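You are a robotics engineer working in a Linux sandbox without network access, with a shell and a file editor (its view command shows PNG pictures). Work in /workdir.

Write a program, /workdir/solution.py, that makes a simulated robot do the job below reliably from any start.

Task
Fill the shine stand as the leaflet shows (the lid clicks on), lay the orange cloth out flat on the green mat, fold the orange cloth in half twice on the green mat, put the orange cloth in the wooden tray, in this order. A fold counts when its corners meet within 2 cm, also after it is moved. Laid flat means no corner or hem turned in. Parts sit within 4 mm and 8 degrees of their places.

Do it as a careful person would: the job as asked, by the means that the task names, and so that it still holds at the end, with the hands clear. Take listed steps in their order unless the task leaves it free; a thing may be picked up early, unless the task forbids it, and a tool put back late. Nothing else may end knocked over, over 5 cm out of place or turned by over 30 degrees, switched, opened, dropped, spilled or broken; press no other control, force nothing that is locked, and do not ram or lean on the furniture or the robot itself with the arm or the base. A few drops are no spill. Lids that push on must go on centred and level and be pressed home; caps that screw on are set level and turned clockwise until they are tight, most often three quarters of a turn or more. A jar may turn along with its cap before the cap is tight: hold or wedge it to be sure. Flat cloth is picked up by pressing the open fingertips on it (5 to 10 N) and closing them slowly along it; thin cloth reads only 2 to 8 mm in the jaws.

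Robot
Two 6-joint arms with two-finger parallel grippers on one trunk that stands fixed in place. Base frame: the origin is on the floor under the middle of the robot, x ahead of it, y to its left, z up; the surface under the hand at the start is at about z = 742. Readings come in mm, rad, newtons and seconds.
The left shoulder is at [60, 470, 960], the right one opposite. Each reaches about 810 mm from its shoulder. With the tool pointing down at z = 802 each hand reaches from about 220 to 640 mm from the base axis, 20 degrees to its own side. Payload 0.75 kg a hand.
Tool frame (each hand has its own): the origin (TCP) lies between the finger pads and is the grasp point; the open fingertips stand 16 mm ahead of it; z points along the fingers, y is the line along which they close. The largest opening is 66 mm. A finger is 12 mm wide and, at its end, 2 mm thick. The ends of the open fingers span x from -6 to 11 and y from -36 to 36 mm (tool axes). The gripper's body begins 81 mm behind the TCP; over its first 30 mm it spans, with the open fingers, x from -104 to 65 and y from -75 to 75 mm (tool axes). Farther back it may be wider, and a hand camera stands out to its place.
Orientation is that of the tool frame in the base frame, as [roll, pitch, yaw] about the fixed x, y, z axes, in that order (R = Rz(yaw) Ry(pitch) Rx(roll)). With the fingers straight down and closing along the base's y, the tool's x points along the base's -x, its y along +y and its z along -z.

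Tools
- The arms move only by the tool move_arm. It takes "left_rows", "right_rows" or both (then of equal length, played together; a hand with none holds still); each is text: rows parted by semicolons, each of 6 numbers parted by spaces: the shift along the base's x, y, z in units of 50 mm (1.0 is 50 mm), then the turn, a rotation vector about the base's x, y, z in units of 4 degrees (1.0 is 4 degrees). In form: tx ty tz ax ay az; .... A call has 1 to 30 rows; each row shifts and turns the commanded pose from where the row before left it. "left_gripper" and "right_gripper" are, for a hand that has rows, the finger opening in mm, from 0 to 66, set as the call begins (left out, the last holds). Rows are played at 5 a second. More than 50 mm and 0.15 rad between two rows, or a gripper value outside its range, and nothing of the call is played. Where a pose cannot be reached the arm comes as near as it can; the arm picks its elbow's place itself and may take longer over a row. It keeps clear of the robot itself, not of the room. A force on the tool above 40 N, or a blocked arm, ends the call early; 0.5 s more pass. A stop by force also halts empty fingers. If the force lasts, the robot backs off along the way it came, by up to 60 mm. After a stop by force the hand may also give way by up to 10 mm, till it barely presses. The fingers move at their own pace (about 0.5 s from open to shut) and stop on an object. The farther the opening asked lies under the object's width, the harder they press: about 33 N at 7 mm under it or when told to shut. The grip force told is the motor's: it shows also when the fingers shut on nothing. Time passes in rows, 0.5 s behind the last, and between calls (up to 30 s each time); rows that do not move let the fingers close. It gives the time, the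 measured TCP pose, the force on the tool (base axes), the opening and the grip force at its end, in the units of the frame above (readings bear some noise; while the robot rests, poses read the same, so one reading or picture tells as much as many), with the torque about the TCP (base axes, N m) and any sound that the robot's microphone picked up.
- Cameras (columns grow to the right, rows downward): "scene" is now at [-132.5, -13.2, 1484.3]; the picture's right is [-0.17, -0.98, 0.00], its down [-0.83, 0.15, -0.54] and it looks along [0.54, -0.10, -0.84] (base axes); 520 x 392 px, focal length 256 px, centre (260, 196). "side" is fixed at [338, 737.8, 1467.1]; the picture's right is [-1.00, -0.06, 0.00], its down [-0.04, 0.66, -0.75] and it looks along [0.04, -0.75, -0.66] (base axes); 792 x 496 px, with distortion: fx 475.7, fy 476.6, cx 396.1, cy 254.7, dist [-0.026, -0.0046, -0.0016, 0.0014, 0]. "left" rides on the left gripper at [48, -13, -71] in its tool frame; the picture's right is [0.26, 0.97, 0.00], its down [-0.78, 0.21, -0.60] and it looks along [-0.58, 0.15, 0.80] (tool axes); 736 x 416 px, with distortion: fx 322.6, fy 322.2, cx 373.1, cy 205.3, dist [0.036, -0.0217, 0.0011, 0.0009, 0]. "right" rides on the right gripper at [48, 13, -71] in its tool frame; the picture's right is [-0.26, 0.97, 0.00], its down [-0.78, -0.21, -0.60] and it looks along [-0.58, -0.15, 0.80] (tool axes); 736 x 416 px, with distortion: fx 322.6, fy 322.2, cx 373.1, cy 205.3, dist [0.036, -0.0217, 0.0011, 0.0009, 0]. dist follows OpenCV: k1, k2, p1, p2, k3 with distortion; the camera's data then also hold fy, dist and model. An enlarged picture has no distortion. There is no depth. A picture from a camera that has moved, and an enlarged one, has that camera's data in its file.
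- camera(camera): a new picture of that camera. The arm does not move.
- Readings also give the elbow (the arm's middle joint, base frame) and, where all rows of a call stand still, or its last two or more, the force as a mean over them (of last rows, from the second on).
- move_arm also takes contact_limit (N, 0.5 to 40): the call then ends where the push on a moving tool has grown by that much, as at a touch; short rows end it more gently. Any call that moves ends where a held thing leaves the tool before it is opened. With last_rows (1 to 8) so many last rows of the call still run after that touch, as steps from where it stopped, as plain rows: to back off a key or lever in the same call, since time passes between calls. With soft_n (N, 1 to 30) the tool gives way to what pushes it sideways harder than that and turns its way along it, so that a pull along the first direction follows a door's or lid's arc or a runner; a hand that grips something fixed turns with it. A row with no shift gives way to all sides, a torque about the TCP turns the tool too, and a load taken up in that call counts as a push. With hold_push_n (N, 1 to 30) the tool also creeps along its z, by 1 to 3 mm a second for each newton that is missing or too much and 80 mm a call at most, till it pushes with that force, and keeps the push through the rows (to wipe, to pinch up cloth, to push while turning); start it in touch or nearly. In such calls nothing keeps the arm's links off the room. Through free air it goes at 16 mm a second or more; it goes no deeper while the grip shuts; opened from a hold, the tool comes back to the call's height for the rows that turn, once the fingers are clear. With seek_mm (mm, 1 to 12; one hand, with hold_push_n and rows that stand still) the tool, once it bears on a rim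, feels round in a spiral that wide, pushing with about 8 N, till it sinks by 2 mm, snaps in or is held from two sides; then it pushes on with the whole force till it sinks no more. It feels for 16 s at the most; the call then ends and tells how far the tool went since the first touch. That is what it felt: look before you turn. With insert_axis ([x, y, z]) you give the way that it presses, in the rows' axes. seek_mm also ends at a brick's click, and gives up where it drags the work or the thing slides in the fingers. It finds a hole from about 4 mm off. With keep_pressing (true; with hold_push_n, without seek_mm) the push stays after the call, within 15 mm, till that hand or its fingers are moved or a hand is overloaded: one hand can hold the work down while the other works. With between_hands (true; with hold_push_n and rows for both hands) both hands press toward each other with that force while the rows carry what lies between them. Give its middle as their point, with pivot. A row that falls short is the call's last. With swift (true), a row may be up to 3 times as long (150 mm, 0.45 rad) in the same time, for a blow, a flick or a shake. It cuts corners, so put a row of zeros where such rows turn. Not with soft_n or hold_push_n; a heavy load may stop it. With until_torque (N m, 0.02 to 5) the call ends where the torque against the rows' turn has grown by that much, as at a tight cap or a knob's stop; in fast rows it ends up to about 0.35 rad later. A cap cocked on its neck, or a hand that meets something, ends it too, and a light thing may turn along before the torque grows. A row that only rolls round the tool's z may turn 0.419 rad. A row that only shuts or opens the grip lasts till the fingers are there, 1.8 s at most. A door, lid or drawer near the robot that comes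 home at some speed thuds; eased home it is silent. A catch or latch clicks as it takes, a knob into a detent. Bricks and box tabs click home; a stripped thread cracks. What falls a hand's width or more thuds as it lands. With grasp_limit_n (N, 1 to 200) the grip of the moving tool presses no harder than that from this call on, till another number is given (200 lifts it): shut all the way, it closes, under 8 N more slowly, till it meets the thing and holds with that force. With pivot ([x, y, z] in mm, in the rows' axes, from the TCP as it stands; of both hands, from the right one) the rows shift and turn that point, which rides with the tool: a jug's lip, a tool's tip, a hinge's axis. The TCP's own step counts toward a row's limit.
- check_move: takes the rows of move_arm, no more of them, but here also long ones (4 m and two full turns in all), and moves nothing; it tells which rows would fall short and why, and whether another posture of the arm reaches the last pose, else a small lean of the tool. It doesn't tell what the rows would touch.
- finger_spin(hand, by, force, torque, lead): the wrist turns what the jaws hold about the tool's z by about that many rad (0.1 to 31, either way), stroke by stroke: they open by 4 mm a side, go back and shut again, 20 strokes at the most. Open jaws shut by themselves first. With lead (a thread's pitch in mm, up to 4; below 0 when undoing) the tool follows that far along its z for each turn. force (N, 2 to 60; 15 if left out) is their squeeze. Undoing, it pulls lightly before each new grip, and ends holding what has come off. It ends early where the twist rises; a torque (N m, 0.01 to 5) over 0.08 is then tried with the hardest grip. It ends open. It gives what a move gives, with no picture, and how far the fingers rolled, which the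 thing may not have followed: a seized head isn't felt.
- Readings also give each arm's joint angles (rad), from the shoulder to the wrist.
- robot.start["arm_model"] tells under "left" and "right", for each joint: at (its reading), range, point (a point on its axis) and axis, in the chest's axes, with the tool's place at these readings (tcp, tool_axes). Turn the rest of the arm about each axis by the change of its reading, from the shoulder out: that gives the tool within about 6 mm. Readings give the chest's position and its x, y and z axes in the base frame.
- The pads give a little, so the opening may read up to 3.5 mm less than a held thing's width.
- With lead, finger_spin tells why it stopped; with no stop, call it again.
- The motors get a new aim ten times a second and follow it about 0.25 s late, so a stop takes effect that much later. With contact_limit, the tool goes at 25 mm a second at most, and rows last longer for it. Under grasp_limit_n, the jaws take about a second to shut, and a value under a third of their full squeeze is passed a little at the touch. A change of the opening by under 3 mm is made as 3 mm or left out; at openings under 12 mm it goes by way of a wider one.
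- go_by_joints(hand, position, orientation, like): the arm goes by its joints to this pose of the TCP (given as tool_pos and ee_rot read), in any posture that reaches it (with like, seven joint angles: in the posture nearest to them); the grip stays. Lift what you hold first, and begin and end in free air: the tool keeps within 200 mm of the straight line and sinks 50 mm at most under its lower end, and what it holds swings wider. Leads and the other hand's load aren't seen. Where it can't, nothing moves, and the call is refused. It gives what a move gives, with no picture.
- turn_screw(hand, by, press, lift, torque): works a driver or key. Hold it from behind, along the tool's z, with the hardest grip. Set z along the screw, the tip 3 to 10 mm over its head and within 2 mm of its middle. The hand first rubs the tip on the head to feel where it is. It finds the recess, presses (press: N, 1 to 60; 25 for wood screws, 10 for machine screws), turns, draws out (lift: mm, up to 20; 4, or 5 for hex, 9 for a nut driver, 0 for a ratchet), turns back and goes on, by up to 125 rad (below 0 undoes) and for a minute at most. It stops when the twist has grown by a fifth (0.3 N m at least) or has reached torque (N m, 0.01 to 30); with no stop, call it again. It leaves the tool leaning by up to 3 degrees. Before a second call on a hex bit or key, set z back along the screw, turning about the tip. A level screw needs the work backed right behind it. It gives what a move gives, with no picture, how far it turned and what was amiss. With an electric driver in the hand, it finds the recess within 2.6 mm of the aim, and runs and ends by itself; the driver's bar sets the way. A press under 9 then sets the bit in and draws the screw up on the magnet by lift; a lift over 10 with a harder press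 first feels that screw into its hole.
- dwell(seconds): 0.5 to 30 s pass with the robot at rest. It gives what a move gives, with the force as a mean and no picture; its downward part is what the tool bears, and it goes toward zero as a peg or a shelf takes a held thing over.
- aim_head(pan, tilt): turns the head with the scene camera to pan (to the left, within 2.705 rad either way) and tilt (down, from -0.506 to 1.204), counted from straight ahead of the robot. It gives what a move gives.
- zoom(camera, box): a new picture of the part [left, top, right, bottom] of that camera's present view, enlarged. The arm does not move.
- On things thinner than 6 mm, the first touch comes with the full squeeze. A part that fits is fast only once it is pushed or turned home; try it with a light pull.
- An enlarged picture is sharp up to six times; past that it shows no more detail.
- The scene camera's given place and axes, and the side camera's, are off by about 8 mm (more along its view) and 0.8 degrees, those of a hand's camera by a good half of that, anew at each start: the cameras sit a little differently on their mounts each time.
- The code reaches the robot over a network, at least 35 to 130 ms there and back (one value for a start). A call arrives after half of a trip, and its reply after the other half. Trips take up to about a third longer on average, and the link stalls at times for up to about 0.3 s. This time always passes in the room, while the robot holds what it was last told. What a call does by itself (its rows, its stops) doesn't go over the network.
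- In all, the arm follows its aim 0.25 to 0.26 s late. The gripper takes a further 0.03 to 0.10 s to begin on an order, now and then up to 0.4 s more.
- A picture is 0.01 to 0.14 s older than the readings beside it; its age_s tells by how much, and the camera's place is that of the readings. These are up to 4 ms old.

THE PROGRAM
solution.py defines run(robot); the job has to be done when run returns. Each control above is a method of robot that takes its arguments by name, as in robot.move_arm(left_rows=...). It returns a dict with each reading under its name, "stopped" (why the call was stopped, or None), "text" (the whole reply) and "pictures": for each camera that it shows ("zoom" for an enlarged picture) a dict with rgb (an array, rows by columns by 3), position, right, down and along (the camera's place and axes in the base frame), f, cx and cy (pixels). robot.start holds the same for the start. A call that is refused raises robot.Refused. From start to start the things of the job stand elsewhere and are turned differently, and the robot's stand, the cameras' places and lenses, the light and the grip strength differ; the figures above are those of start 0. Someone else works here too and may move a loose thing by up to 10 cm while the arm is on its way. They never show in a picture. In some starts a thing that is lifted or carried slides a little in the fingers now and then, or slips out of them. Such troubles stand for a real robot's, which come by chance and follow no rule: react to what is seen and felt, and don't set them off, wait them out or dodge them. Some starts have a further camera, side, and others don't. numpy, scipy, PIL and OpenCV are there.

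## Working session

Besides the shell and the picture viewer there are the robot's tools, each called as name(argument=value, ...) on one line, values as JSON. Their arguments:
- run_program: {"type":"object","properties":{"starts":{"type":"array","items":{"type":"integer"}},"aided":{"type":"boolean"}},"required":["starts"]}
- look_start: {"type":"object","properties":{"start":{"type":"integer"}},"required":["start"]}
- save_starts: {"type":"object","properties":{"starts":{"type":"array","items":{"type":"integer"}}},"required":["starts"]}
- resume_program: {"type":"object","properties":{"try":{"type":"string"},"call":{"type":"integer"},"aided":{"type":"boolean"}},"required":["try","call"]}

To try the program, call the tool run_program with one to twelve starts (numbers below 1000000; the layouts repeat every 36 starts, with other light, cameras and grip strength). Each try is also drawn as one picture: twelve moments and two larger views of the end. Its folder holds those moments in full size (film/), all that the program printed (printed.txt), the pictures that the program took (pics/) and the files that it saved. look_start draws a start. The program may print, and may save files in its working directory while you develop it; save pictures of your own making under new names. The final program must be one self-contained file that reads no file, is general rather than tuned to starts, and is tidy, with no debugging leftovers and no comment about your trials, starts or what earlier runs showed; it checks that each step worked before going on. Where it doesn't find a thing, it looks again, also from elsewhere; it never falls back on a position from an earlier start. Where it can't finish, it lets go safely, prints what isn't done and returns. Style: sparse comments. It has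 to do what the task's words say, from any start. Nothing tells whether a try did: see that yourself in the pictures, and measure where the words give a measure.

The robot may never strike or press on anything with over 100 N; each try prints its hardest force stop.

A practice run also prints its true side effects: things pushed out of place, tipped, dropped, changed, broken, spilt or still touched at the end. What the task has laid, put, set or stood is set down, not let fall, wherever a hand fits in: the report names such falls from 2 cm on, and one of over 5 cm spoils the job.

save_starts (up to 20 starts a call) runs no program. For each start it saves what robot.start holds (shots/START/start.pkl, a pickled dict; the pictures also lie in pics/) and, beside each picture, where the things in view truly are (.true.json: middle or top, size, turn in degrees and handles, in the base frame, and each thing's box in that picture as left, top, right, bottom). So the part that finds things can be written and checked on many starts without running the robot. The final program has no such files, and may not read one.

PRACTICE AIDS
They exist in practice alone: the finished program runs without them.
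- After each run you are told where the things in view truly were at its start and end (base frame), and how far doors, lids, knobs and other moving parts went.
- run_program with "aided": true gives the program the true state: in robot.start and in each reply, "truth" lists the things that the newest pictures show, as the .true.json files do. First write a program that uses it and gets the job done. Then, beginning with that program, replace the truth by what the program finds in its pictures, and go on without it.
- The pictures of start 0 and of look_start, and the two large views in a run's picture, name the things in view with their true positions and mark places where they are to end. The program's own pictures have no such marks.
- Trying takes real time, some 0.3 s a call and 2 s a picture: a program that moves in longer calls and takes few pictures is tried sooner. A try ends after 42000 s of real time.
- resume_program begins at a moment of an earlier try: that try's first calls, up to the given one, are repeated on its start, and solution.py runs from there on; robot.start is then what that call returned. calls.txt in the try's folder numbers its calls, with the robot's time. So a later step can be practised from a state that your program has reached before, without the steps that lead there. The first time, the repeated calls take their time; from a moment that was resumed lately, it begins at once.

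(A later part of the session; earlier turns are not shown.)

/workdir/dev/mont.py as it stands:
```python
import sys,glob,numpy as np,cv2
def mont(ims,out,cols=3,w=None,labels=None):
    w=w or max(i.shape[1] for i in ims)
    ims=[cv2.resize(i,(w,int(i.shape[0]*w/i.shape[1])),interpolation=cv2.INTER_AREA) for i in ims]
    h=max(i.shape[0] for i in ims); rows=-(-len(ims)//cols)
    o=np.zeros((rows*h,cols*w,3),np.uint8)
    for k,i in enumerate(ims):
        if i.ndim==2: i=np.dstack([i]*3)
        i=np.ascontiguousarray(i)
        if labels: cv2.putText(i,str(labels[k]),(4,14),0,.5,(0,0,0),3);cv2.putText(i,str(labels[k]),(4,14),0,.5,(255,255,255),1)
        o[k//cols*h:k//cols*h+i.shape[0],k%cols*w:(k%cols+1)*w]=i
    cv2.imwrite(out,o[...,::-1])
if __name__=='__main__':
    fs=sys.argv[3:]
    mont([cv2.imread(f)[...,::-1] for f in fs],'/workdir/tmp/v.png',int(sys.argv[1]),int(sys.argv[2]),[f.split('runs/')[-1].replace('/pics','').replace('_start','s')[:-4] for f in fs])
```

```bash
cd /workdir; cat src/pair.py src/clothvis.py src/devlib.py src/exp.py
```

```text
from core import *
from clear import *

# ---------------------------------------------------------------- two hands on one hem

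TILTS, ROLLS = np.radians(np.arange(-78, 79, 2.0)), np.radians(np.arange(-78, 79, 2.0))


def lean_costs(arm, tip, frame, roll, level):
    """For each tilt along the hem, the cost of the best lean across it with which the arm reaches tip."""
    tilts, rolls = np.meshgrid(TILTS, ROLLS, indexing="ij")
    back = np.stack([np.cos(tilts) * np.sin(rolls), np.sin(tilts), np.cos(tilts) * np.cos(rolls)], -1) @ frame.R.T
    excess = arm.overreach(tip + (HAND + FINGERTIP[2]) * back, -back)
    cost = tilts ** 2 + (25 if level else 1) * (rolls - roll) ** 2 + 10 * excess
    return cost.min(1), ROLLS[cost.argmin(1)]


def finger_pose(frame, tip, side, tilt, roll):
    """The tool with its fingertips at tip, closing along the frame's x, its bracket toward side * y."""
    axes = frame.R @ rot_y(roll) @ rot([-tilt, 0, 0]) @ rot_z(side * np.pi / 2) @ TOOL_DOWN
    return Pose(tip - axes @ FINGERTIP + 6 * abs(axes[2, 0]) * UP, axes)


def hands_at(arms, frame, spots, roll=0.0):
    """Poses for the hands on the frame's +y and -y side, leaning no more than reach and room ask."""
    tips = frame.apply(spots)
    height = tips[:, 2].min() - MAT_Z
    (first, rolls_a), (second, rolls_b) = (lean_costs(arm, tip, frame, roll, height < 30) for arm, tip in zip(arms, tips))
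    a, b = np.meshgrid(TILTS, TILTS, indexing="ij")
    room = norm(tips[0] - tips[1]) * np.cos((a + b) / 2) + np.where(a > b, 90, 220) * (a - b) - 146
    grazing = np.maximum(np.maximum(a, -b) - 0.55 - height / 150, 0)
    i, j = np.unravel_index((first[:, None] + second + 0.02 * np.maximum(-room, 0) + 50 * grazing).argmin(), a.shape)
    return {arms[0]: finger_pose(frame, tips[0], 1, TILTS[i], rolls_a[i]),
            arms[1]: finger_pose(frame, tips[1], -1, TILTS[j], rolls_b[j])}
from core import *
from calib import *

# ---------------------------------------------------------------- seeing the cloth

CLOTH_SIDE = 300.0


def chroma(rgb):
    logs = np.log(blur(rgb, 0.8) + 8)
    return logs[..., :2] - logs[..., 1:]


def cloth_mask(view, mat):
    """Orange on the mat, and where it goes on past the mat's edge."""
    pixels = np.stack(np.meshgrid(*map(np.arange, view.size)), -1)
    beyond = np.abs(mat.local(view.on_level(pixels, MAT_Z))[..., :2]).max(-1) - MAT_HALF
    tint = chroma(view.rgb)
    red, light = tint[..., 0], blur(view.rgb[..., 0], 0.8)
    sure = cv2.erode(largest_blob((beyond < -4) & (red > 0.2) & (tint[..., 1] > 0.25)), disc(3)) > 0
    if sure.sum() < 200:
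        return None
    cloth, bright = np.median(red[sure]), np.median(light[sure])
    rim = (beyond > 4) & (beyond < 14) & (light > 0.4 * bright)
    wood = np.percentile(red[rim], 40) if rim.any() else 0.4 * cloth
    green = (beyond < -4) & (red < -0.2)
    dull = np.median(light[green]) if green.any() else 0.3 * bright
    on_mat = (beyond < -1.5) & (red > 0.08) & ((light > (bright + dull) / 2) | (red > 0.6 * cloth))
    off_mat = (beyond < 90) & (red > 0.3 * wood + 0.7 * cloth) & (light > 0.75 * bright)
    mask = cv2.morphologyEx((on_mat | off_mat).astype(np.uint8), cv2.MORPH_OPEN, disc(1))
    labels = cv2.connectedComponents(mask)[1]
    return ndimage.binary_fill_holes(labels == np.bincount(labels[sure & (mask > 0)]).argmax())


def even_outline(view, mask, z):
    """The mask's outline at height z, anticlockwise, a point to the millimetre."""
    points = view.on_level(ndimage.gaussian_filter1d(outline(mask), 0.8, axis=0, mode="wrap"), z)
    if cv2.contourArea(points[:, :2].astype(np.float32), True) < 0:
        points = points[::-1]
    points = np.r_[points, points[:1]]
    run = np.r_[0, np.cumsum(norm(np.diff(points, axis=0)))]
    return np.stack([np.interp(np.arange(0, run[-1]), run, column) for column in points.T], -1)


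class Corner:
    """A corner of an outline, from straight lines fitted to either side of it."""

    def __init__(self, edge, index, span=32):
        self.index = index
        lines = []
        for side in (-1, 1):
            points = edge[(index + side * np.arange(6, span)) % len(edge), :2]
            direction = np.linalg.svd(points - points.mean(0))[2][0]
            lines.append((points.mean(0), direction * np.sign(direction @ (points[-1] - points[0]))))
        (a, u), (b, v) = lines
        self.angle = np.arccos(np.clip(u @ v, -1, 1))
        self.inward = heading(u + v)
        meet = a + u * np.linalg.lstsq(np.c_[u, -v], b - a, rcond=None)[0][0]
        self.p = at_height(meet if norm(meet - edge[index, :2]) < 7 else edge[index], MAT_Z)
        self.bluntness = norm(meet - edge[index, :2])


class ClothShape:
    def __init__(self, view, mask, z=MAT_Z + 2):
        self.view, self.mask = view, mask
        self.edge = edge = even_outline(view, mask, z)
        flat = edge[:, :2].astype(np.float32)
        self.area = cv2.contourArea(flat)
        moments = cv2.moments(flat)
        self.centre = np.array([moments["m10"] / moments["m00"], moments["m01"] / moments["m00"], MAT_Z])
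        before, after = unit(edge - np.roll(edge, 16, 0)), unit(np.roll(edge, -16, 0) - edge)
        turn = np.arctan2(np.cross(before, after)[:, 2], (before * after).sum(1))
        sharp = (turn == ndimage.maximum_filter1d(turn, 31, mode="wrap")) & (turn > 0.8)
        self.corners = [Corner(edge, index) for index in np.flatnonzero(sharp)]

    def box(self):
        """The smallest box round the cloth: its pose, turned least from the base's axes, and its sides."""
        centre, size, angle = cv2.minAreaRect(self.edge[:, :2].astype(np.float32))
        yaw = wrap(np.radians(angle), np.pi / 2)
        swapped = abs(np.sin(np.radians(angle) - yaw)) > 0.5
        return Pose(at_height(centre, MAT_Z), rot_z(yaw)), np.array(size[::-1] if swapped else size)

    def extremes(self):
        """The outermost corners: near left, near right, far right, far left."""
        local = self.box()[0].local(self.edge)[:, :2]
        return [Corner(self.edge, (local @ way).argmax()) for way in ((-1, 1), (-1, -1), (1, -1), (1, 1))]


def see_cloth(rig, mat, point=None, radius=330):
    for _ in range(2):
        view = rig.head_view(mat.p - [25, 0, 0] if point is None else point, radius)
        mask = cloth_mask(view, mat)
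        if mask is not None:
            return ClothShape(view, mask)
        point, radius = None, 450
    raise Trouble("the cloth was not found on the mat")
import os,pickle,time,sys
from core import *
np.set_printoptions(precision=1,suppress=True,linewidth=190)
class Proxy:
    "records every call, for offline work"
    def __init__(s,robot): s._r=robot; s.start=robot.start; s.Refused=robot.Refused; s.calls=[]; s.truth={t['name']:t for t in robot.start.get('truth',[])}
    def __getattr__(s,n):
        f=getattr(s._r,n)
        def g(**k):
            try: r=f(**k)
            except s.Refused as e: log('REFUSED',len(s.calls),n,e); raise
            s.calls.append((n,k,r))
            if r.get('pictures'): s.truth.update({t['name']:t for t in r.get('truth',[])})
            if r['stopped']: log('STOPPED',len(s.calls),r['stopped'])
            if not r.get('pictures'):
                for l in r['text'].split('\n'):
                    if not l.startswith(('t:','left_','right_','left joints','right joints','chest','head pan','stops so far')) and l.strip() and l!=r['stopped']: log('TEXT',len(s.calls),l[:200])
            return r
        return g
_f=None
def log(*a,**k):
    global _f
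    if _f is None: _f=open('log.txt','w')
    print(*a,file=_f,flush=True,**k)
def save_state(rig,name,**extra):
    r=rig.robot; rig.robot=None
    pickle.dump((rig,extra),open(name+'.pkl','wb')); rig.robot=r; log('state',name,'at call',len(r.calls))
def load_state(robot,path):
    rig,extra=pickle.load(open(path,'rb')); rig.robot=robot; rig.snaps=0; return rig,extra
def cloth_truth(rig,mat,tag=''):
    v=rig.head_view(mat.p-[25,0,0],310); t=rig.robot.truth['orange cloth']; c=np.array(t['own_corners'])
    log(tag,len(rig.robot.calls),'cloth',(c-at_height(mat.p,0)).astype(int).tolist(),t['lies_open'],t['top_z'],'sides',norm(c-np.roll(c,-1,0)))
    return c
def peek(rig,p,r=150):
    if 'side' not in SIDE: return
    v=SIDE['side']; c=v.project(p); h=r*v.scale(p)*np.array([1,.63])
    rig.robot.zoom(camera='side',box=[float(x) for x in np.r_[c-h,c+h]])
SIDE={}
def side_init(rig):
    try: SIDE['side']=View(rig.robot.camera(camera='side')['pictures']['side'])
    except Exception as e: log('no side',e)
S6=[1,1,1,57,57,57]
def st(rig,tag,*arms):
    log(tag,len(rig.robot.calls),*['%s %.1f %.1f %.1f F%d %d %d o%.1f'%(a.side[0],*a.aim.twist_to(a.pose)[:3],*a.force.round(),a.opening) for a in arms or rig.arms])
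def begin(robot):
    from calib import find_mat,calibrate_hands
    robot=Proxy(robot); rig=Rig(robot); path='/workdir/cache/%d.pkl'%start_no()
    if os.path.exists(path):
        old,ex=pickle.load(open(path,'rb')); mat,tm=ex['mat'],ex['true_mat']; rig.head=old.head
        for a,b in zip(rig.arms,old.arms): a.calibration=b.calibration; a.lead=b.lead
        for arm in rig.arms: rig.jump(arm,arm.home)
        rig.take(robot.aim_head(pan=-0.06,tilt=0.88)); rig.take(robot.dwell(seconds=.5))
        from calib import fit_grid
        rig.head=rig.head.placed(fit_grid(rig.head_view(mat.p-[25,0,0],310),mat,(8,4,2))[0].pose)
    else:
        for arm in rig.arms: rig.jump(arm,arm.home)
        mat=find_mat(rig); tm=np.array(robot.truth['green mat']['top'])
        calibrate_hands(rig,mat); rig.park(); save_state(rig,'cal',mat=mat,true_mat=tm)
    from calib import recentre
    mat=recentre(rig,mat); side_init(rig); TM.append(tm)
    return rig,mat
TM=[]
def resume(robot,path):
    rig,ex=load_state(Proxy(robot),'/workdir/runs/'+path+'.pkl'); TM.append(ex['true_mat']); side_init(rig); return rig,ex['mat']
def checkpoint(rig,mat,name): save_state(rig,name,mat=mat,true_mat=TM[0])
def start_no(): return int(os.getcwd().split('start')[-1].split('_')[0])
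def ctruth(rig,tag=''):
    t=rig.robot.truth.get('orange cloth')
    if not t or not TM: return
    c=np.array(t['own_corners'])-TM[0]
    log(tag,len(rig.robot.calls),'TRUE',c.astype(int).tolist(),t['lies_open'],t['top_z'],'sides',norm(c-np.roll(c,-1,0)))
    return c
NAMES={'wax tin':'small wax tin','tin lid':'blue tin lid','bottle':'white lotion bottle','dauber':'dauber','brush':'red shine brush'}
def ptruth(rig,mat,kind,pose):
    t=rig.robot.truth.get(NAMES[kind.name])
    if not t or not TM: return ''
    return 'TRUE %.1f %.1f %.1f t%d'%(*(mat.apply(np.array(t['centre'])-TM[0])-pose.apply([0,0,kind.height/2])),t['tilt'])
KEPT=[]
def keep(name,*a):
    KEPT.append(name); pickle.dump(a,open('k%02d %s.pkl'%(len(KEPT),name),'wb'))

_play=Rig.play
def _checked(self,paths,**k):
    from clear import hand_points,Solid
    from scipy.spatial import cKDTree
    P=hand_points(40); B=Solid(Pose([-120,0,0]),(300,700),0,870); n=len(next(iter(paths.values()))); gap=body=999
    for i in list(range(0,n,2))+[n-1]:
        a,b=[(paths[x][i] if x in paths else x.aim).apply(P) for x in self.arms]
        gap=min(gap,cKDTree(a).query(b[::2],distance_upper_bound=60)[0].min()); body=min(body,B.distance(a).min(),B.distance(b).min())
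    if gap<15 or body<5: log('TEXT close',len(self.robot.calls),'gap %.0f body %.0f'%(gap,body))
    return _play(self,paths,**k)
Rig.play=_checked
def spread(c,n):
    if c is None: return ''
    d=c[:,None]-c[None]
    if n==1: d=np.array([c[3]-c[0],c[2]-c[1]])
    return 'xy %.0f 3d %.0f'%(norm(d[...,:2]).max(),norm(d).max())+(' %s'%d.astype(int).tolist() if n==1 else '')
def snap(rig,name,point,radius):
    v=rig.head_view(point,radius); cv2.imwrite('v_%s.png'%name,v.rgb[...,::-1]); return v
def sidesnap(rig,name,p,r):
    if 'side' not in SIDE: return
    v=SIDE['side']; c=v.project(p); h=r*v.scale(p)*np.array([1,.63])
    cv2.imwrite('v_%s.png'%name,rig.robot.zoom(camera='side',box=[float(x) for x in np.r_[c-h,c+h]])['pictures']['zoom']['rgb'][...,::-1])
from devlib import *
from calib import *
from clothvis import *
from clear import *
rad=np.radians
def tip_pose(arm,tip,yaw,tilt=0.,roll=0.):
    sg=np.sign(np.cos(yaw-arm.outward(tip)))
    while True:
        R=rot_z(yaw)@rot_y(-tilt)@rot([roll,0,0])@TOOL_DOWN
        low=max((-R@[x,0,16])[2] for x in(-3,9))
        p=Pose(at_height(tip-R@FINGERTIP,tip[2]+low),R)
        if arm.reaches(p,18) or abs(tilt)>.9: return p
        tilt+=.03*sg
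def air_pose(arm,tip,yaw,lean=0.):
    while True:
        R=arm.tool(tip,yaw,lean).R; p=Pose(tip-R@FINGERTIP,R)
        if arm.reaches(p,22) or lean>1.5: return p
        lean+=.03
def pinch(rig,g,opening,force=7,look=False,**k):
    rig.move({a:[g[a].shifted(UP*max(18,min(110,a.aim.p[2]-g[a].p[2]))),g[a].shifted(UP*16)] for a in g},grip=opening)
    rig.settle({a:g[a].shifted(UP*14) for a in g},2.5,2)
    rig.move({a:[g[a]] for a in g},step=5,free=False)
    rig.move({a:[g[a]] for a in g},rows=2,push=-UP*force); t=rig.reply['t']
    if look: peek(rig,list(g.values())[0].p-UP*8,60)
    rig.move({a:[g[a]] for a in g},push=-UP*force,grip=0,**{'rows':2,'grasp_limit_n':30,**k}); st(rig,'closed %.1fs'%(rig.reply['t']-t),*g)
    if look: peek(rig,list(g.values())[0].p-UP*8,60)
def corner_spot(c,yaw,opening,m):
    u,v=towards(c.inward+np.pi/4),towards(c.inward-np.pi/4); cl=towards(yaw+np.pi/2)
    return c.p+sum(w*(m+opening/2*abs(cl@w)) for w in(u,v))
def flatten(rig,mat,o=40,m=-4,side=16,w=254,far=170,swing=False):
    L,R=rig.arms
    for k in range(3):
        s=see_cloth(rig,mat); ctruth(rig,'start')
        cs=sorted([c for c in s.corners if c.angle<2 and c.bluntness<5],key=lambda c:c.p[0])
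        pairs=[(a,b) for a in cs for b in cs if 230<(b.index-a.index)%len(s.edge)<340]
        a,b=min(pairs,key=lambda p:p[0].p[0]+p[1].p[0]-(p[0].p[1]-p[1].p[1]))
        g={}
        for arm,c,sg in((L,a,1),(R,b,-1)):
            h=c.inward+sg*np.pi/4
            g[arm]=tip_pose(arm,c.p+towards(h)*(m+o/2)+towards(h-sg*np.pi/2)*side+UP*1.5,h+sg*np.pi/2)
        pinch(rig,g,o)
        ok=rig.move({a:[g[a].shifted(UP*40)] for a in g},step=15); st(rig,'lift')
        if ok and min(L.opening,R.opening)>1.2: break
        rig.move({a:[a.aim.shifted(UP*60)] for a in g},grip=36)
        for a in g: rig.jump(a,a.home)
    y=np.clip(-135-mat.p[1],-55,55); hang=340-m-o; near=-208+m+o
    def pair(x,z,w=w): return {a:air_pose(a,mat.apply([x,y+s*w/2,z]),s*rad(90)) for a,s in((L,1),(R,-1))}
    def low(x): return {a:tip_pose(a,mat.apply([x,y+s*w/2,1.5]),s*rad(90)) for a,s in((L,1),(R,-1))}
    def route(*ps): return {a:[p[a] for p in ps] for a in rig.arms}
    rig.move(route(pair(-40,200),pair(20,hang+45),pair(far,hang+42)),step=30,rest=7)
    rig.move(route(pair(far,hang+25),pair(far-60,hang-30),pair(near+30,40),pair(near+5,12)),step=25)
    rig.move(route(low(near)),rows=2,free=False)
    rig.move(route(low(near)),push=-UP*3)
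    rig.move(route(low(near-o/2-4)),grip=o+4,rows=2,push=-UP*3)
    rig.move(route(pair(near-o/2-4,100)),step=20); rig.park()
    s=see_cloth(rig,mat); ctruth(rig,'flat'); log([mat.local(c.p)[:2].round().tolist() for c in s.extremes()],s.area/102e3)
    return s


def fold(rig,mat,E,spots,length,xf,far_idx,o=40,m=-4,h=18,wide=26,brush=45,over=0,iron=0,z0=1.5):
    """E: pose of the held edge (x = fold direction); spots: arm -> (point on edge, yaw)"""
    ex=E.R[:,0]; d=o+m; r=length/2-d-6; H=r+7
    pinch(rig,{a:tip_pose(a,p+ex*(m+o/2)+UP*z0,y) for a,(p,y) in spots.items()},o)
    mid=np.mean([p for p,_ in spots.values()],0)
    def route(*xz): return {a:[air_pose(a,p+unit(mid-p)*2+ex*x+UP*z,y) for x,z in xz] for a,(p,y) in spots.items()}
    xh=xf-(length-d)+.43*H
    rig.move(route((16,30),((16+xh)/2,H*.7),(xh,H)),step=20); st(rig,'pulled'); ctruth2(rig,mid,'pulled')
    rig.move(route((xf-d-r,H)),step=20); rig.head_view(mid+ex*120,230); c=ctruth(rig,'apex')
    xe=np.mean([(mat.apply(c[k])-mid)@ex for k in far_idx]); log('far',xf,xe); xe+=over-d
    rig.move(route((xe-.6*r,.8*H),(xe-.3*r,.56*H),(xe-.09*r,.3*H),(xe,h)),step=15); st(rig,'over'); rig.head_view(mid+ex*120,200); ctruth(rig,'over')
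    rig.move(route((xe,h)),grip=wide,rows=1)
    rig.move(route((xe+brush,h)),step=10)
    if iron:
        ctruth2(rig,mid,'brushed'); rig.robot.dwell(seconds=5); ctruth2(rig,mid,'5s')
        g={a:[tip_pose(a,p+ex*(xe+d-8+wide/2)+UP*iron,y)] for a,(p,y) in spots.items()}
        rig.move(g,step=5,free=False); rig.move(g,rows=5,push=-UP*5); ctruth2(rig,mid,'iron')
    rig.move({a:[a.aim.shifted(UP*80)] for a in spots},step=20); rig.park()
def ctruth2(rig,p,tag): peek(rig,p+UP*50,220); return ctruth(rig,tag)
def fold1(rig,mat,s,**k):
    L,R=rig.arms; nl,nr,fr,fl=s.extremes(); E=Pose((nl.p+nr.p)/2,rot_z(heading(nl.p-nr.p)-np.pi/2)); ey=E.R[:,1]
    xf=max(mat.p[0]-200,300)+168-E.p[0]
    fold(rig,mat,E,{L:(nl.p-ey*16,E.yaw+rad(90)),R:(nr.p+ey*16,E.yaw-rad(90))},350,xf,(0,1),**k)
    s=see_cloth(rig,mat,E.apply([xf-85,0,0]),200); ctruth(rig,'fold1')
    return s
def fold2(rig,mat,s,near=26,**k):
    L,R=rig.arms; nl,nr,fr,fl=s.extremes(); box,size=s.box(); log(size,box.yaw*57); ex=box.R[:,0]
    E=Pose((nl.p+fl.p)/2,rot_z(box.yaw-np.pi/2))
    def on_edge(x):
        q=box.local(s.edge); q=q[(abs(q[:,0]-x)<5)&(q[:,1]>0)]; return at_height(box.apply([x,q[:,1].max(),0]),MAT_Z)
    fold(rig,mat,E,{L:(on_edge(box.local(nl.p)[0]+near),box.yaw+rad(180)),R:(on_edge(box.local(fl.p)[0]-22),box.yaw)},290,150,(1,2),z0=2.5,**k)
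    s=see_cloth(rig,mat,E.apply([75,0,0]),150); ctruth(rig,'fold2')
    return s
def tray(rig,mat,s,o3=44,yaw=0,ins=20,z=38,**_):
    R=rig.right; box,size=s.box(); T=Pose(mat.apply([-30,-350,3]),mat.R); c=s.extremes()[2].p
    cl=towards(box.yaw+rad(90+yaw))
    a=c+cl*(o3/2-4)-box.R[:,0]*ins
    pinch(rig,{R:tip_pose(R,a+UP*3,box.yaw+rad(yaw))},o3)
    r=[a+UP*15,at_height(T.apply([20,190,0]),MAT_Z+20),T.apply([20,140,z]),T.apply([25,30,z]),T.apply([50,-30,z-10]),T.apply([80,-58,12])]
    r=[air_pose(R,p,T.yaw+rad(yaw+y)) for p,y in zip(r,(0,-30,-30,-30,-20,-10))]
    rig.move({R:r[:3]},step=20); st(rig,'mid',R); ctruth2(rig,R.aim.p-UP*60+[0,70,0],'rim')
    rig.move({R:r[3:4]},step=20); ctruth2(rig,R.aim.p-UP*60+[0,70,0],'in')
    rig.move({R:r[4:]},step=20)
    rig.move({R:[R.aim]},grip=40,rows=2)
    rig.move({R:[R.aim.shifted(UP*70)]},step=20); rig.move({R:[R.tool([200,-650,1000],-.5)]})
    rig.head_view(T.p,170); ctruth(rig,'tray')
```

```bash
cd /workdir; cat src/exp2.py src/exp3.py src/exp4.py solution.py; sed -i 's/^    fs=sys.argv\[3:\]/    import os; fs=[f for f in sys.argv[3:] if os.path.exists(f)]/' dev/mont.py; python3 dev/mont.py 3 520 runs/030_start{0,1,2,3,4,10}/v_fold1.png runs/030_start3/v_f2apex.png runs/030_start3/v_fold2.png runs/030_start3/v_f1apex.png
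```

```text
from exp import *
def spread(c):
    d=c[:,None]-c[None]; return 'xy %.0f 3d %.0f'%(norm(d[...,:2]).max(),norm(d).max())
def edge_at(s,F,sign):
    q=F.local(s.edge); q=q[(abs(q[:,0])<12)&(q[:,1]*sign>0)]; return np.median(q[:,1])
def hand(arm,tip,yaw,tilt,air):
    if not air: return tip_pose(arm,tip,yaw,tilt)
    lean=0
    while True:
        out=arm.outward(tip); R=rot_z(out)@rot_y(-lean)@rot_z(yaw-out)@rot_y(-tilt)@TOOL_DOWN; p=Pose(tip-R@FINGERTIP,R)
        if arm.reaches(p,22) or lean>1.5: return p
        lean+=.03
def midfold(rig,mat,s,F,G,half,o=38,side=(16,16),tilt=0.,z0=1.5,force=7,tag='',arms=None,extra=28):
    """F: midline frame (y along it); G: where the spine ends; the cloth trails toward G's +x"""
    A,B=arms or rig.arms
    ya,yb=edge_at(s,F,1)-side[0],edge_at(s,F,-1)+side[1]; F=F@Pose([0,(ya+yb)/2,0]); w=ya-yb; log('span',w)
    def pair(P,x,z,air=True,w=w-3): return {a:hand(a,P.apply([x,sg*w/2,z]),P.yaw+sg*rad(90),-tilt,air) for a,sg in((A,1),(B,-1))}
    def route(*ps): return {a:[p[a] for p in ps] for a in rig.arms}
    rig.move(route(pair(F,0,130,w=max(w,300)),pair(F,0,60,w=w)),grip=o)
    pinch(rig,pair(F,0,z0,False,w),o,force,look=True)
    hang=half-o/2
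    rig.move(route(pair(F,0,40)),step=15); st(rig,'lift')
    rig.move(route(pair(F,0,hang+extra),pair(G,hang+10,hang+extra)),step=20,rest=5); st(rig,'hang'); ctruth2(rig,G.apply([hang+10,0,30]),tag+'hang')
    rig.move(route(pair(G,hang+10,hang+15),pair(G,hang-25,hang-18),pair(G,30,40),pair(G,5,12+z0)),step=20)
    rig.move(route(pair(G,0,2*z0+2,False)),rows=2,free=False)
    rig.move(route(pair(G,-o/2-2,2*z0+2,False)),grip=o+8,rows=2,free=False)
    rig.move(route(pair(G,-o/2-2,70),pair(G,-o/2,140,w=300)),step=20); rig.park()
    s=see_cloth(rig,mat,G.apply([half/2-o/2,0,0]),190); c=ctruth(rig,tag); log(spread(c)); return s
def mid1(rig,mat,s,**k):
    nl,nr,fr,fl=[c.p for c in s.extremes()]; a,b=(nl+fl)/2,(nr+fr)/2
    F=Pose((a+b)/2,rot_z(heading(a-b)-np.pi/2)); G=Pose([max(mat.p[0]-165,330),F.p[1],MAT_Z],mat.R)
    return midfold(rig,mat,s,F,G,175,tag='fold1',**k)
def mid2(rig,mat,s,**k):
    nl,nr,fr,fl=[c.p for c in s.extremes()]; a,b=(nl+nr)/2,(fl+fr)/2
    F=Pose((a+b)/2,rot_z(heading(a-b)-np.pi/2)); G=Pose([F.p[0],-200,MAT_Z],rot_z(mat.yaw+np.pi/2))
    return midfold(rig,mat,s,F,G,145,tag='fold2',z0=2.5,tilt=rad(12),**k)
from exp import *
from pair import *
class Hem:
    def __init__(s,rig,arms,span): s.rig,s.arms,s.span=rig,arms,span
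    def at(s,F,x,z,wider=0,roll=0.,dx=0.):
        w=(s.span+wider)/2; return hands_at(s.arms,F,[[x+dx,w,z],[x-dx,-w,z]],roll)
    def go(s,*ps,**k): return s.rig.move({a:[p[a] for p in ps] for a in s.arms},**k)
    def take(s,E,o=40,m=-4,z0=1.5,force=7):
        x=m+o/2
        s.go(s.at(E,x,150,60),s.at(E,x,70,10),grip=o)
        pinch(s.rig,s.at(E,x,z0),o,force); s.span-=3
        ok=s.go(s.at(E,x,35),step=15); st(s.rig,'lift')
        return ok and min(a.opening for a in s.arms)>1.2
    def leave(s,G,x):
        s.go(s.at(G,x,70),s.at(G,x,150,60),step=25); s.rig.park()
def flat2(rig,mat,o=40,m=-4,side=16):
    L,R=rig.arms
    for k in range(3):
        s=see_cloth(rig,mat)
        cs=sorted([c for c in s.corners if c.angle<2 and c.bluntness<5],key=lambda c:c.p[0])
        pairs=[(a,b) for a in cs for b in cs if 230<(b.index-a.index)%len(s.edge)<340]
        a,b=min(pairs,key=lambda p:p[0].p[0]+p[1].p[0]-(p[0].p[1]-p[1].p[1]))
        g={}
        for arm,c,sg in((L,a,1),(R,b,-1)):
            h=c.inward+sg*np.pi/4
            g[arm]=tip_pose(arm,c.p+towards(h)*(m+o/2)+towards(h-sg*np.pi/2)*side+UP*1.5,h+sg*np.pi/2)
        pinch(rig,g,o)
        ok=rig.move({a:[g[a].shifted(UP*40)] for a in g},step=15); st(rig,'lift')
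        if ok and min(L.opening,R.opening)>1.2: break
        rig.move({a:[a.aim.shifted(UP*60)] for a in g},grip=36)
        for a in g: rig.jump(a,a.home)
    H=Hem(rig,(L,R),254); G=mat@Pose([-208,np.clip(-120-mat.p[1],-55,48),0]); far=378-max(0,(norm((G.apply([378,127,0])-L.shoulder)[:2])-790)*1.3)
    H.go(H.at(G,170,200),H.at(G,230,350),H.at(G,far,346),step=30,rest=7)
    H.go(H.at(G,far,329),H.at(G,far-60,274),H.at(G,66,40),H.at(G,41,12),step=25)
    H.go(H.at(G,36,1.5),rows=2,free=False); H.go(H.at(G,36,1.5),push=-UP*3)
    H.go(H.at(G,12,1.5),grip=o+4,rows=2,push=-UP*3); H.leave(G,12)
    s=see_cloth(rig,mat); ctruth(rig,'flat'); cv2.imwrite('v_flat.png',s.view.rgb[...,::-1]); return s
def true_corners(rig,mat): return mat.apply(np.array(rig.robot.truth['orange cloth']['own_corners'])-TM[0])
def release(H,G,d,z,how,dx=0.,o=40):
    if how=='air':
        H.go(H.at(G,d,z+12,dx=dx),step=10); H.go(H.at(G,d-20,z+12,dx=dx),grip=o+8,rows=2)
    elif how=='sweep':
        H.go(H.at(G,d,z+6,dx=dx),step=10); H.go(H.at(G,d-20,z+6,dx=dx),grip=o+4,rows=2); H.go(H.at(G,d-60,z+6,dx=dx),step=12); return d-60
    else:
        H.go(H.at(G,d,z+1,dx=dx),step=8,free=False); H.go(H.at(G,d-22,z+1,dx=dx),grip=o+6,rows=2,free=False)
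    return d-21
def d1(rig,mat,s,how='low',over=0,dy=-3):
    L,R=rig.arms; nl,nr,fr,fl=[c.p for c in s.extremes()]; E=Pose((nl+nr)/2,rot_z(heading(nl-nr)-np.pi/2))
    H=Hem(rig,(L,R),norm(nl-nr)-32)
    if not H.take(E): raise Trouble('pinch')
    G=mat@Pose([np.clip(345-mat.p[0],-205,0),np.clip(-172-mat.p[1],-70,45),0])
    H.go(H.at(E,110,170),H.at(E,130,300),H.at(G,40,352),H.at(G,-10,346),step=30,rest=7)
    H.go(H.at(G,-10,329),H.at(G,50,274),H.at(G,180,150),step=25)
    snap(rig,'apex1',G.apply([60,0,0]),230); ctruth(rig,'apex'); c=true_corners(rig,mat)
    G=Pose(at_height((c[0]+c[1])/2,MAT_Z),rot_z(heading(c[0]-c[1])-np.pi/2))@Pose([-over,dy,0]); d=36; r=135
    H.go(H.at(G,d+.62*r,.8*r),H.at(G,d+.32*r,.56*r),H.at(G,d+.1*r,.3*r),H.at(G,d+1,18),step=18)
    sidesnap(rig,'over1',G.apply([60,130,20]),130); ctruth(rig,'over')
    H.leave(G,release(H,G,d,3,how))
    s=see_cloth(rig,mat,G.apply([85,0,0]),200); cv2.imwrite('v_fold1.png',s.view.rgb[...,::-1]); log('RESULT fold1',how,spread(ctruth(rig,'fold1'),1)); return s
def handsnap(rig,name,arm):
    v=hand_view(rig,arm); cv2.imwrite('v_%s.png'%name,v.rgb[...,::-1]); return v
def flip(rig,mat,H,E,length,xf,idx,tag,o=40,m=-4,z0=1.5,h=16,wide=24,low=9,over=0,dy=0,brush=14):
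    if not H.take(E,o,m,z0): raise Trouble('pinch')
    d=o+m; r=length/2-d-6; T=r+7; xh=xf-(length-d)+.43*T; x0=m+o/2
    H.go(H.at(E,(x0+xh)/2,T*.7),H.at(E,xh,T),H.at(E,xf-d-r,T),step=20,rest=2)
    snap(rig,tag+'apex',E.apply([xf-60,0,0]),230)
    ctruth(rig,'apex'); c=true_corners(rig,mat)
    if len(idx)==2: G=Pose(at_height((c[idx[0]]+c[idx[1]])/2,MAT_Z),rot_z(heading(c[idx[0]]-c[idx[1]])-np.pi/2))@Pose([over-d,dy,0])
    else: G=E@Pose([E.local(c[idx[0]])[0]+over-d,E.local(c[idx[0]])[1]-H.corner+dy,0])
    H.go(H.at(G,-.6*r,.8*T),H.at(G,-.3*r,.56*T),H.at(G,-.09*r,.3*T),H.at(G,0,h),step=15); st(rig,'over')
    return G@Pose([d,0,0])
def f1(rig,mat,s,side=16,**k):
    L,R=rig.arms; nl,nr,fr,fl=[c.p for c in s.extremes()]; E=Pose((nl+nr)/2,rot_z(heading(nl-nr)-np.pi/2))
    H=Hem(rig,(L,R),norm(nl-nr)-2*side)
    return H,flip(rig,mat,H,E,350,520-E.p[0],(0,1),'f1',**k)
def result(rig,mat,tag,p,n,r=200):
    s=see_cloth(rig,mat,p,r); cv2.imwrite('v_%s.png'%tag,s.view.rgb[...,::-1]); log('RESULT',tag,spread(ctruth(rig,tag),n)); return s

def trace(rig,mat,H,G,tag,order=(3,0,2,1)):
    rig.head_view(G.p,220); c=G.local(true_corners(rig,mat)); f=[G.local(a.pose.apply(FINGERTIP))-[a.opening/2,0,0] for a in H.arms]
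    F=lambda v:'%4.0f%4.0f'%(v[0],v[2])
    log('TR %-7s'%tag,'f',F(f[0]),' top',F(c[order[0]]),' bot',F(c[order[1]]),' | f',F(f[1]),' top',F(c[order[2]]),' bot',F(c[order[3]]))
from exp3 import *
def unroll(H,G,x,h,wide=24,end=14):
    H.go(H.at(G,x,h),grip=wide,rows=1); H.go(H.at(G,x+36+end,h),step=10)
def regrip(H,G,x,h,z):
    H.go(H.at(G,x,h),grip=24,rows=1); H.go(H.at(G,x+24,h),H.at(G,x+20,z),step=8)
    H.go(H.at(G,x+20,z),grip=0,rows=1); st(H.rig,'regrip')
def press(H,G,x,z,wide=24):
    H.go(H.at(G,x+wide/2+9,z+12),H.at(G,x+wide/2+12,z+6),H.at(G,x+wide/2+13,z),step=4,free=False); H.go(H.at(G,x+wide/2+13,z),rows=2,push=-UP*4)
def finish(rig,mat,H,G,how,z,order,tag,x=-30):
    T=lambda t:trace(rig,mat,H,G,t,order); h=z+15
    if how in('brush','press'):
        unroll(H,G,x,h,end=4 if how=='press' else 14)
        if how=='press': T('unroll'); press(H,G,x+18,z); T('press')
    else:
        regrip(H,G,x,h,z+5); T('regrip'); handsnap(rig,tag+'regrip',rig.right); c=-12
        if how=='dance':
            H.go(H.at(G,c-12,z+28),H.at(G,c-40,z+30),H.at(G,c-75,z+16),step=15); T('back'); handsnap(rig,tag+'back',rig.right)
            H.go(H.at(G,c-40,z+34),H.at(G,c-10,z+25),step=15)
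        H.go(H.at(G,c,z+7),step=8); T('set'); H.go(H.at(G,c+16,z+7),grip=40,rows=2)
    H.go({a:a.aim.shifted(UP*50) for a in H.arms},step=15); T('end'); H.leave(G,0)
def fast1(rig,mat,s):
    L,R=rig.arms; nl,nr,fr,fl=[c.p for c in s.extremes()]; E=Pose((nl+nr)/2,rot_z(heading(nl-nr)-np.pi/2)); H=Hem(rig,(L,R),norm(nl-nr)-32)
    G=Pose((fl+fr)/2,rot_z(heading(fl-fr)-np.pi/2)); H.go(H.at(E,16,150,60),H.at(E,16,70,10),grip=40); g=H.at(E,16,1.5); H.span-=3
    way=[H.at(E,25,35),H.at(E,90,105),H.at(G,-165,140),H.at(G,-70,80),H.at(G,-42,42),H.at(G,-30,18)]; b=H.at(G,20,18)
    pinch(rig,g,40); t=rig.reply['t']; H.go(*way,step=49); H.go(way[-1],grip=24); log('TR held',rig.reply['t']-t); H.go(b,step=10)
    H.go({a:a.aim.shifted(UP*50) for a in H.arms},step=15); trace(rig,mat,H,G,'end'); H.leave(G,0); return G
def f2(rig,mat,s,near=24,far=24,**k):
    L,R=rig.arms; nl,nr,fr,fl=s.extremes(); box,size=s.box()
    def on_edge(x):
        q=box.local(s.edge); q=q[(abs(q[:,0]-x)<5)&(q[:,1]>0)]; return at_height(box.apply([x,q[:,1].max(),0]),MAT_Z)
    c=true_corners(rig,mat)
    a,b=on_edge(box.local(c[0])[0]-far),on_edge(box.local(nl.p)[0]+near)
    E=Pose((a+b)/2,rot_z(heading(a-b)-np.pi/2)); H=Hem(rig,(R,L),norm(a-b)); H.corner=E.local(c[0])[1]-1.5; log('span',H.span)
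    return H,flip(rig,mat,H,E,290,150,(1,),'f2',z0=2.5,h=21,**k)
import sys; sys.path.insert(0,'/workdir/src')
from exp4 import *
def run(robot):
    rig,mat=begin(robot); n=start_no()
    s=flat2(rig,mat); checkpoint(rig,mat,'flat')
    a,b={1:('fast',0),0:('brush','brush'),2:('press','press'),3:('regrip','regrip'),4:('dance','dance'),10:('dance','press')}[n]
    if a=='fast': G=fast1(rig,mat,s)
    else: H,G=f1(rig,mat,s,h=18,over=6); G=G@Pose([-6,0,0]); finish(rig,mat,H,G,a,3,(3,0,2,1),'f1')
    s=result(rig,mat,'fold1',G.apply([-85,0,0]),1); checkpoint(rig,mat,'fold1')
    if not b: return
    H,G=f2(rig,mat,s,over=6); G=G@Pose([-6,0,0]); finish(rig,mat,H,G,b,6,(0,1,3,2),'f2')
    s=result(rig,mat,'fold2',G.apply([-70,0,0]),2,140); checkpoint(rig,mat,'fold2')
```

View /workdir/tmp/v.png

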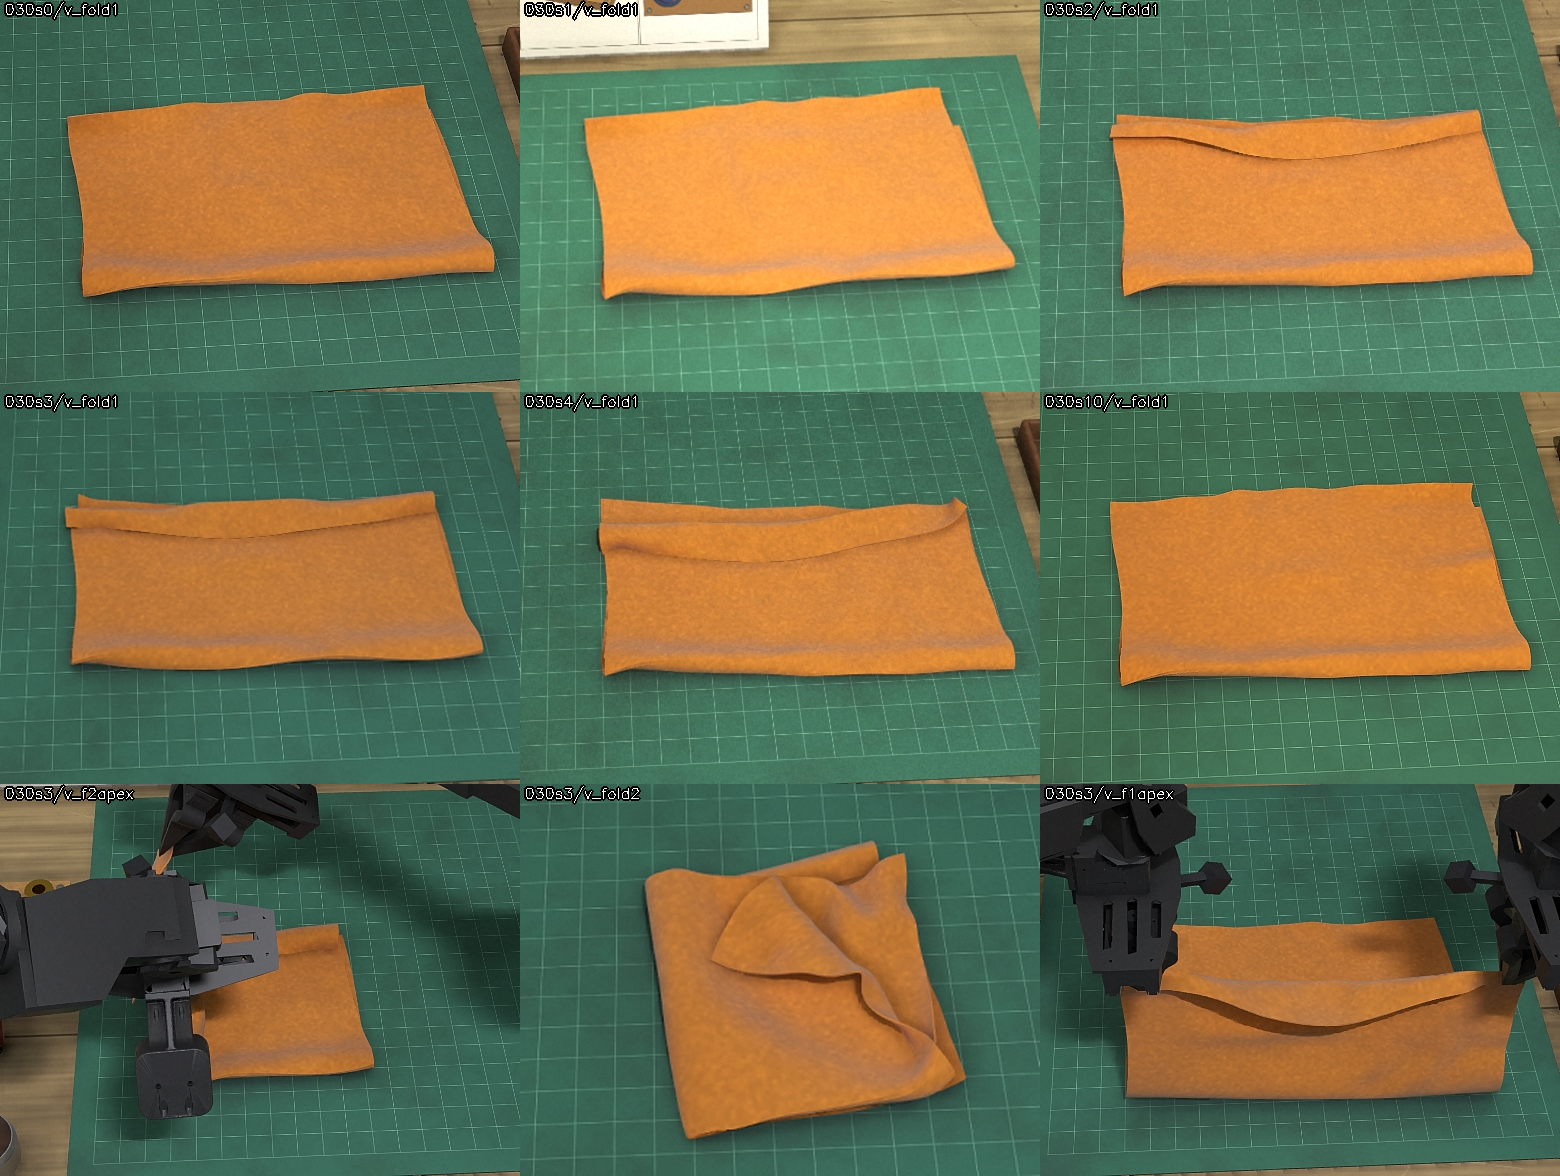

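```bash
cd /workdir; grep -H "RESULT" runs/02[6-9]*/log.txt runs/030*/log.txt | sed 's/runs.//;s/.log.txt:RESULT//' | cut -c1-90; grep -h "^flat" runs/030*/log.txt | cut -c1-150; python3 dev/mont.py 4 400 runs/027_start*/v_fold1.png runs/027_start*/v_apex1.png
```

```text
027_start1 fold1 low xy 44 3d 44 [[43, -9, 0], [1, 1, 9]]
027_start12 fold1 air xy 30 3d 31 [[21, -6, 2], [30, -4, 4]]
027_start2 fold1 air xy 27 3d 27 [[27, -1, 2], [7, 5, 5]]
027_start3 fold1 sweep xy 29 3d 29 [[28, -7, 1], [5, 5, 2]]
027_start4 fold1 low xy 35 3d 35 [[31, -3, -1], [34, -9, 2]]
027_start8 fold1 sweep xy 24 3d 24 [[24, 3, -1], [14, 3, 2]]
028_start0 f1 brushed xy 26 3d 28 [[-26, -3, 11], [-8, 2, 12]]
028_start0 fold1 xy 26 3d 28 [[-26, -3, 11], [-8, 2, 12]]
028_start10 f1 brushed xy 19 3d 28 [[-18, 1, 10], [13, 14, 21]]
028_start10 crimp xy 31 3d 33 [[-31, -2, 11], [12, 8, 19]]
028_start10 crimped xy 23 3d 25 [[-17, 0, 12], [19, 13, 9]]
028_start10 fold1 xy 23 3d 25 [[-17, 0, 12], [19, 13, 9]]
028_start11 f1 brushed xy 6 3d 24 [[-6, -2, 17], [3, 5, 23]]
028_start11 fold1 xy 6 3d 24 [[-6, -2, 17], [3, 5, 23]]
028_start2 f1 brushed xy 21 3d 23 [[-10, 3, 13], [20, 6, 9]]
028_start2 iron8 xy 21 3d 23 [[-5, 4, 8], [20, 5, 10]]
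028_start2 ironed8 xy 20 3d 22 [[-9, 3, 13], [20, 4, 8]]
028_start2 iron20 xy 17 3d 25 [[-15, 3, 20], [16, 5, 15]]
028_start2 ironed20 xy 20 3d 22 [[-8, 4, 12], [20, 4, 8]]
028_start2 fold1 xy 20 3d 22 [[-8, 4, 12], [20, 4, 8]]
028_start3 f1 brushed xy 82 3d 82 [[-82, 3, 3], [-65, -2, 3]]
028_start3 fold1 xy 82 3d 82 [[-82, 3, 3], [-65, -2, 3]]
028_start4 f1 brushed xy 26 3d 28 [[-13, 4, 16], [21, 16, 10]]
028_start4 fold1 xy 26 3d 28 [[-13, 4, 16], [21, 16, 10]]
029_start0 fold1 xy 15 3d 21 [[-14, 6, 14], [9, 5, 15]]
029_start2 fold1 xy 48 3d 48 [[-48, 5, 3], [-3, 1, 13]]
029_start3 fold1 xy 40 3d 40 [[-40, 3, 4], [-25, 3, 5]]
029_start4 fold1 xy 29 3d 32 [[-28, 8, 13], [-18, 4, 3]]
030_start0 fold1 xy 16 3d 23 [[-14, 6, 17], [15, 4, 13]]
030_start1 fold1 xy 35 3d 37 [[-6, 9, 16], [33, 12, 11]]
030_start10 fold1 xy 17 3d 21 [[-1, 5, 4], [16, 5, 12]]
030_start2 fold1 xy 33 3d 35 [[-33, 4, 11], [-20, 0, 4]]
030_start3 fold1 xy 37 3d 37 [[-36, 9, 2], [-10, 3, 4]]
030_start3 fold2 xy 127 3d 128
030_start4 fold1 xy 61 3d 61 [[-61, 0, 3], [-15, 3, 17]]
flat 21 TRUE [[159, 134, 2], [158, -157, 1], [-193, -170, 1], [-191, 122, 1]] 1.0 754.0 sides [291.  351.2 292.  350.2]
flat 20 TRUE [[158, 139, 2], [156, -152, 1], [-194, -166, 1], [-192, 125, 1]] 0.98 754.0 sides [291.  350.3 291.  350.3]
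flat 20 TRUE [[159, 141, 2], [157, -150, 1], [-194, -163, 1], [-194, 130, 1]] 0.99 753.0 sides [291.  351.2 293.  353.2]
flat 20 TRUE [[160, 140, 2], [156, -150, 1], [-194, -163, 1], [-193, 130, 1]] 0.99 753.0 sides [290.  350.2 293.  353.1]
flat 20 TRUE [[158, 147, 2], [157, -144, 2], [-192, -160, 1], [-191, 133, 1]] 0.99 754.0 sides [291.  349.4 293.  349.3]
flat 22 TRUE [[156, 127, 2], [139, -164, 1], [-201, -163, 10], [-197, 130, 1]] 1.0 752.0 sides [291.5 340.1 293.2 353. ]
```

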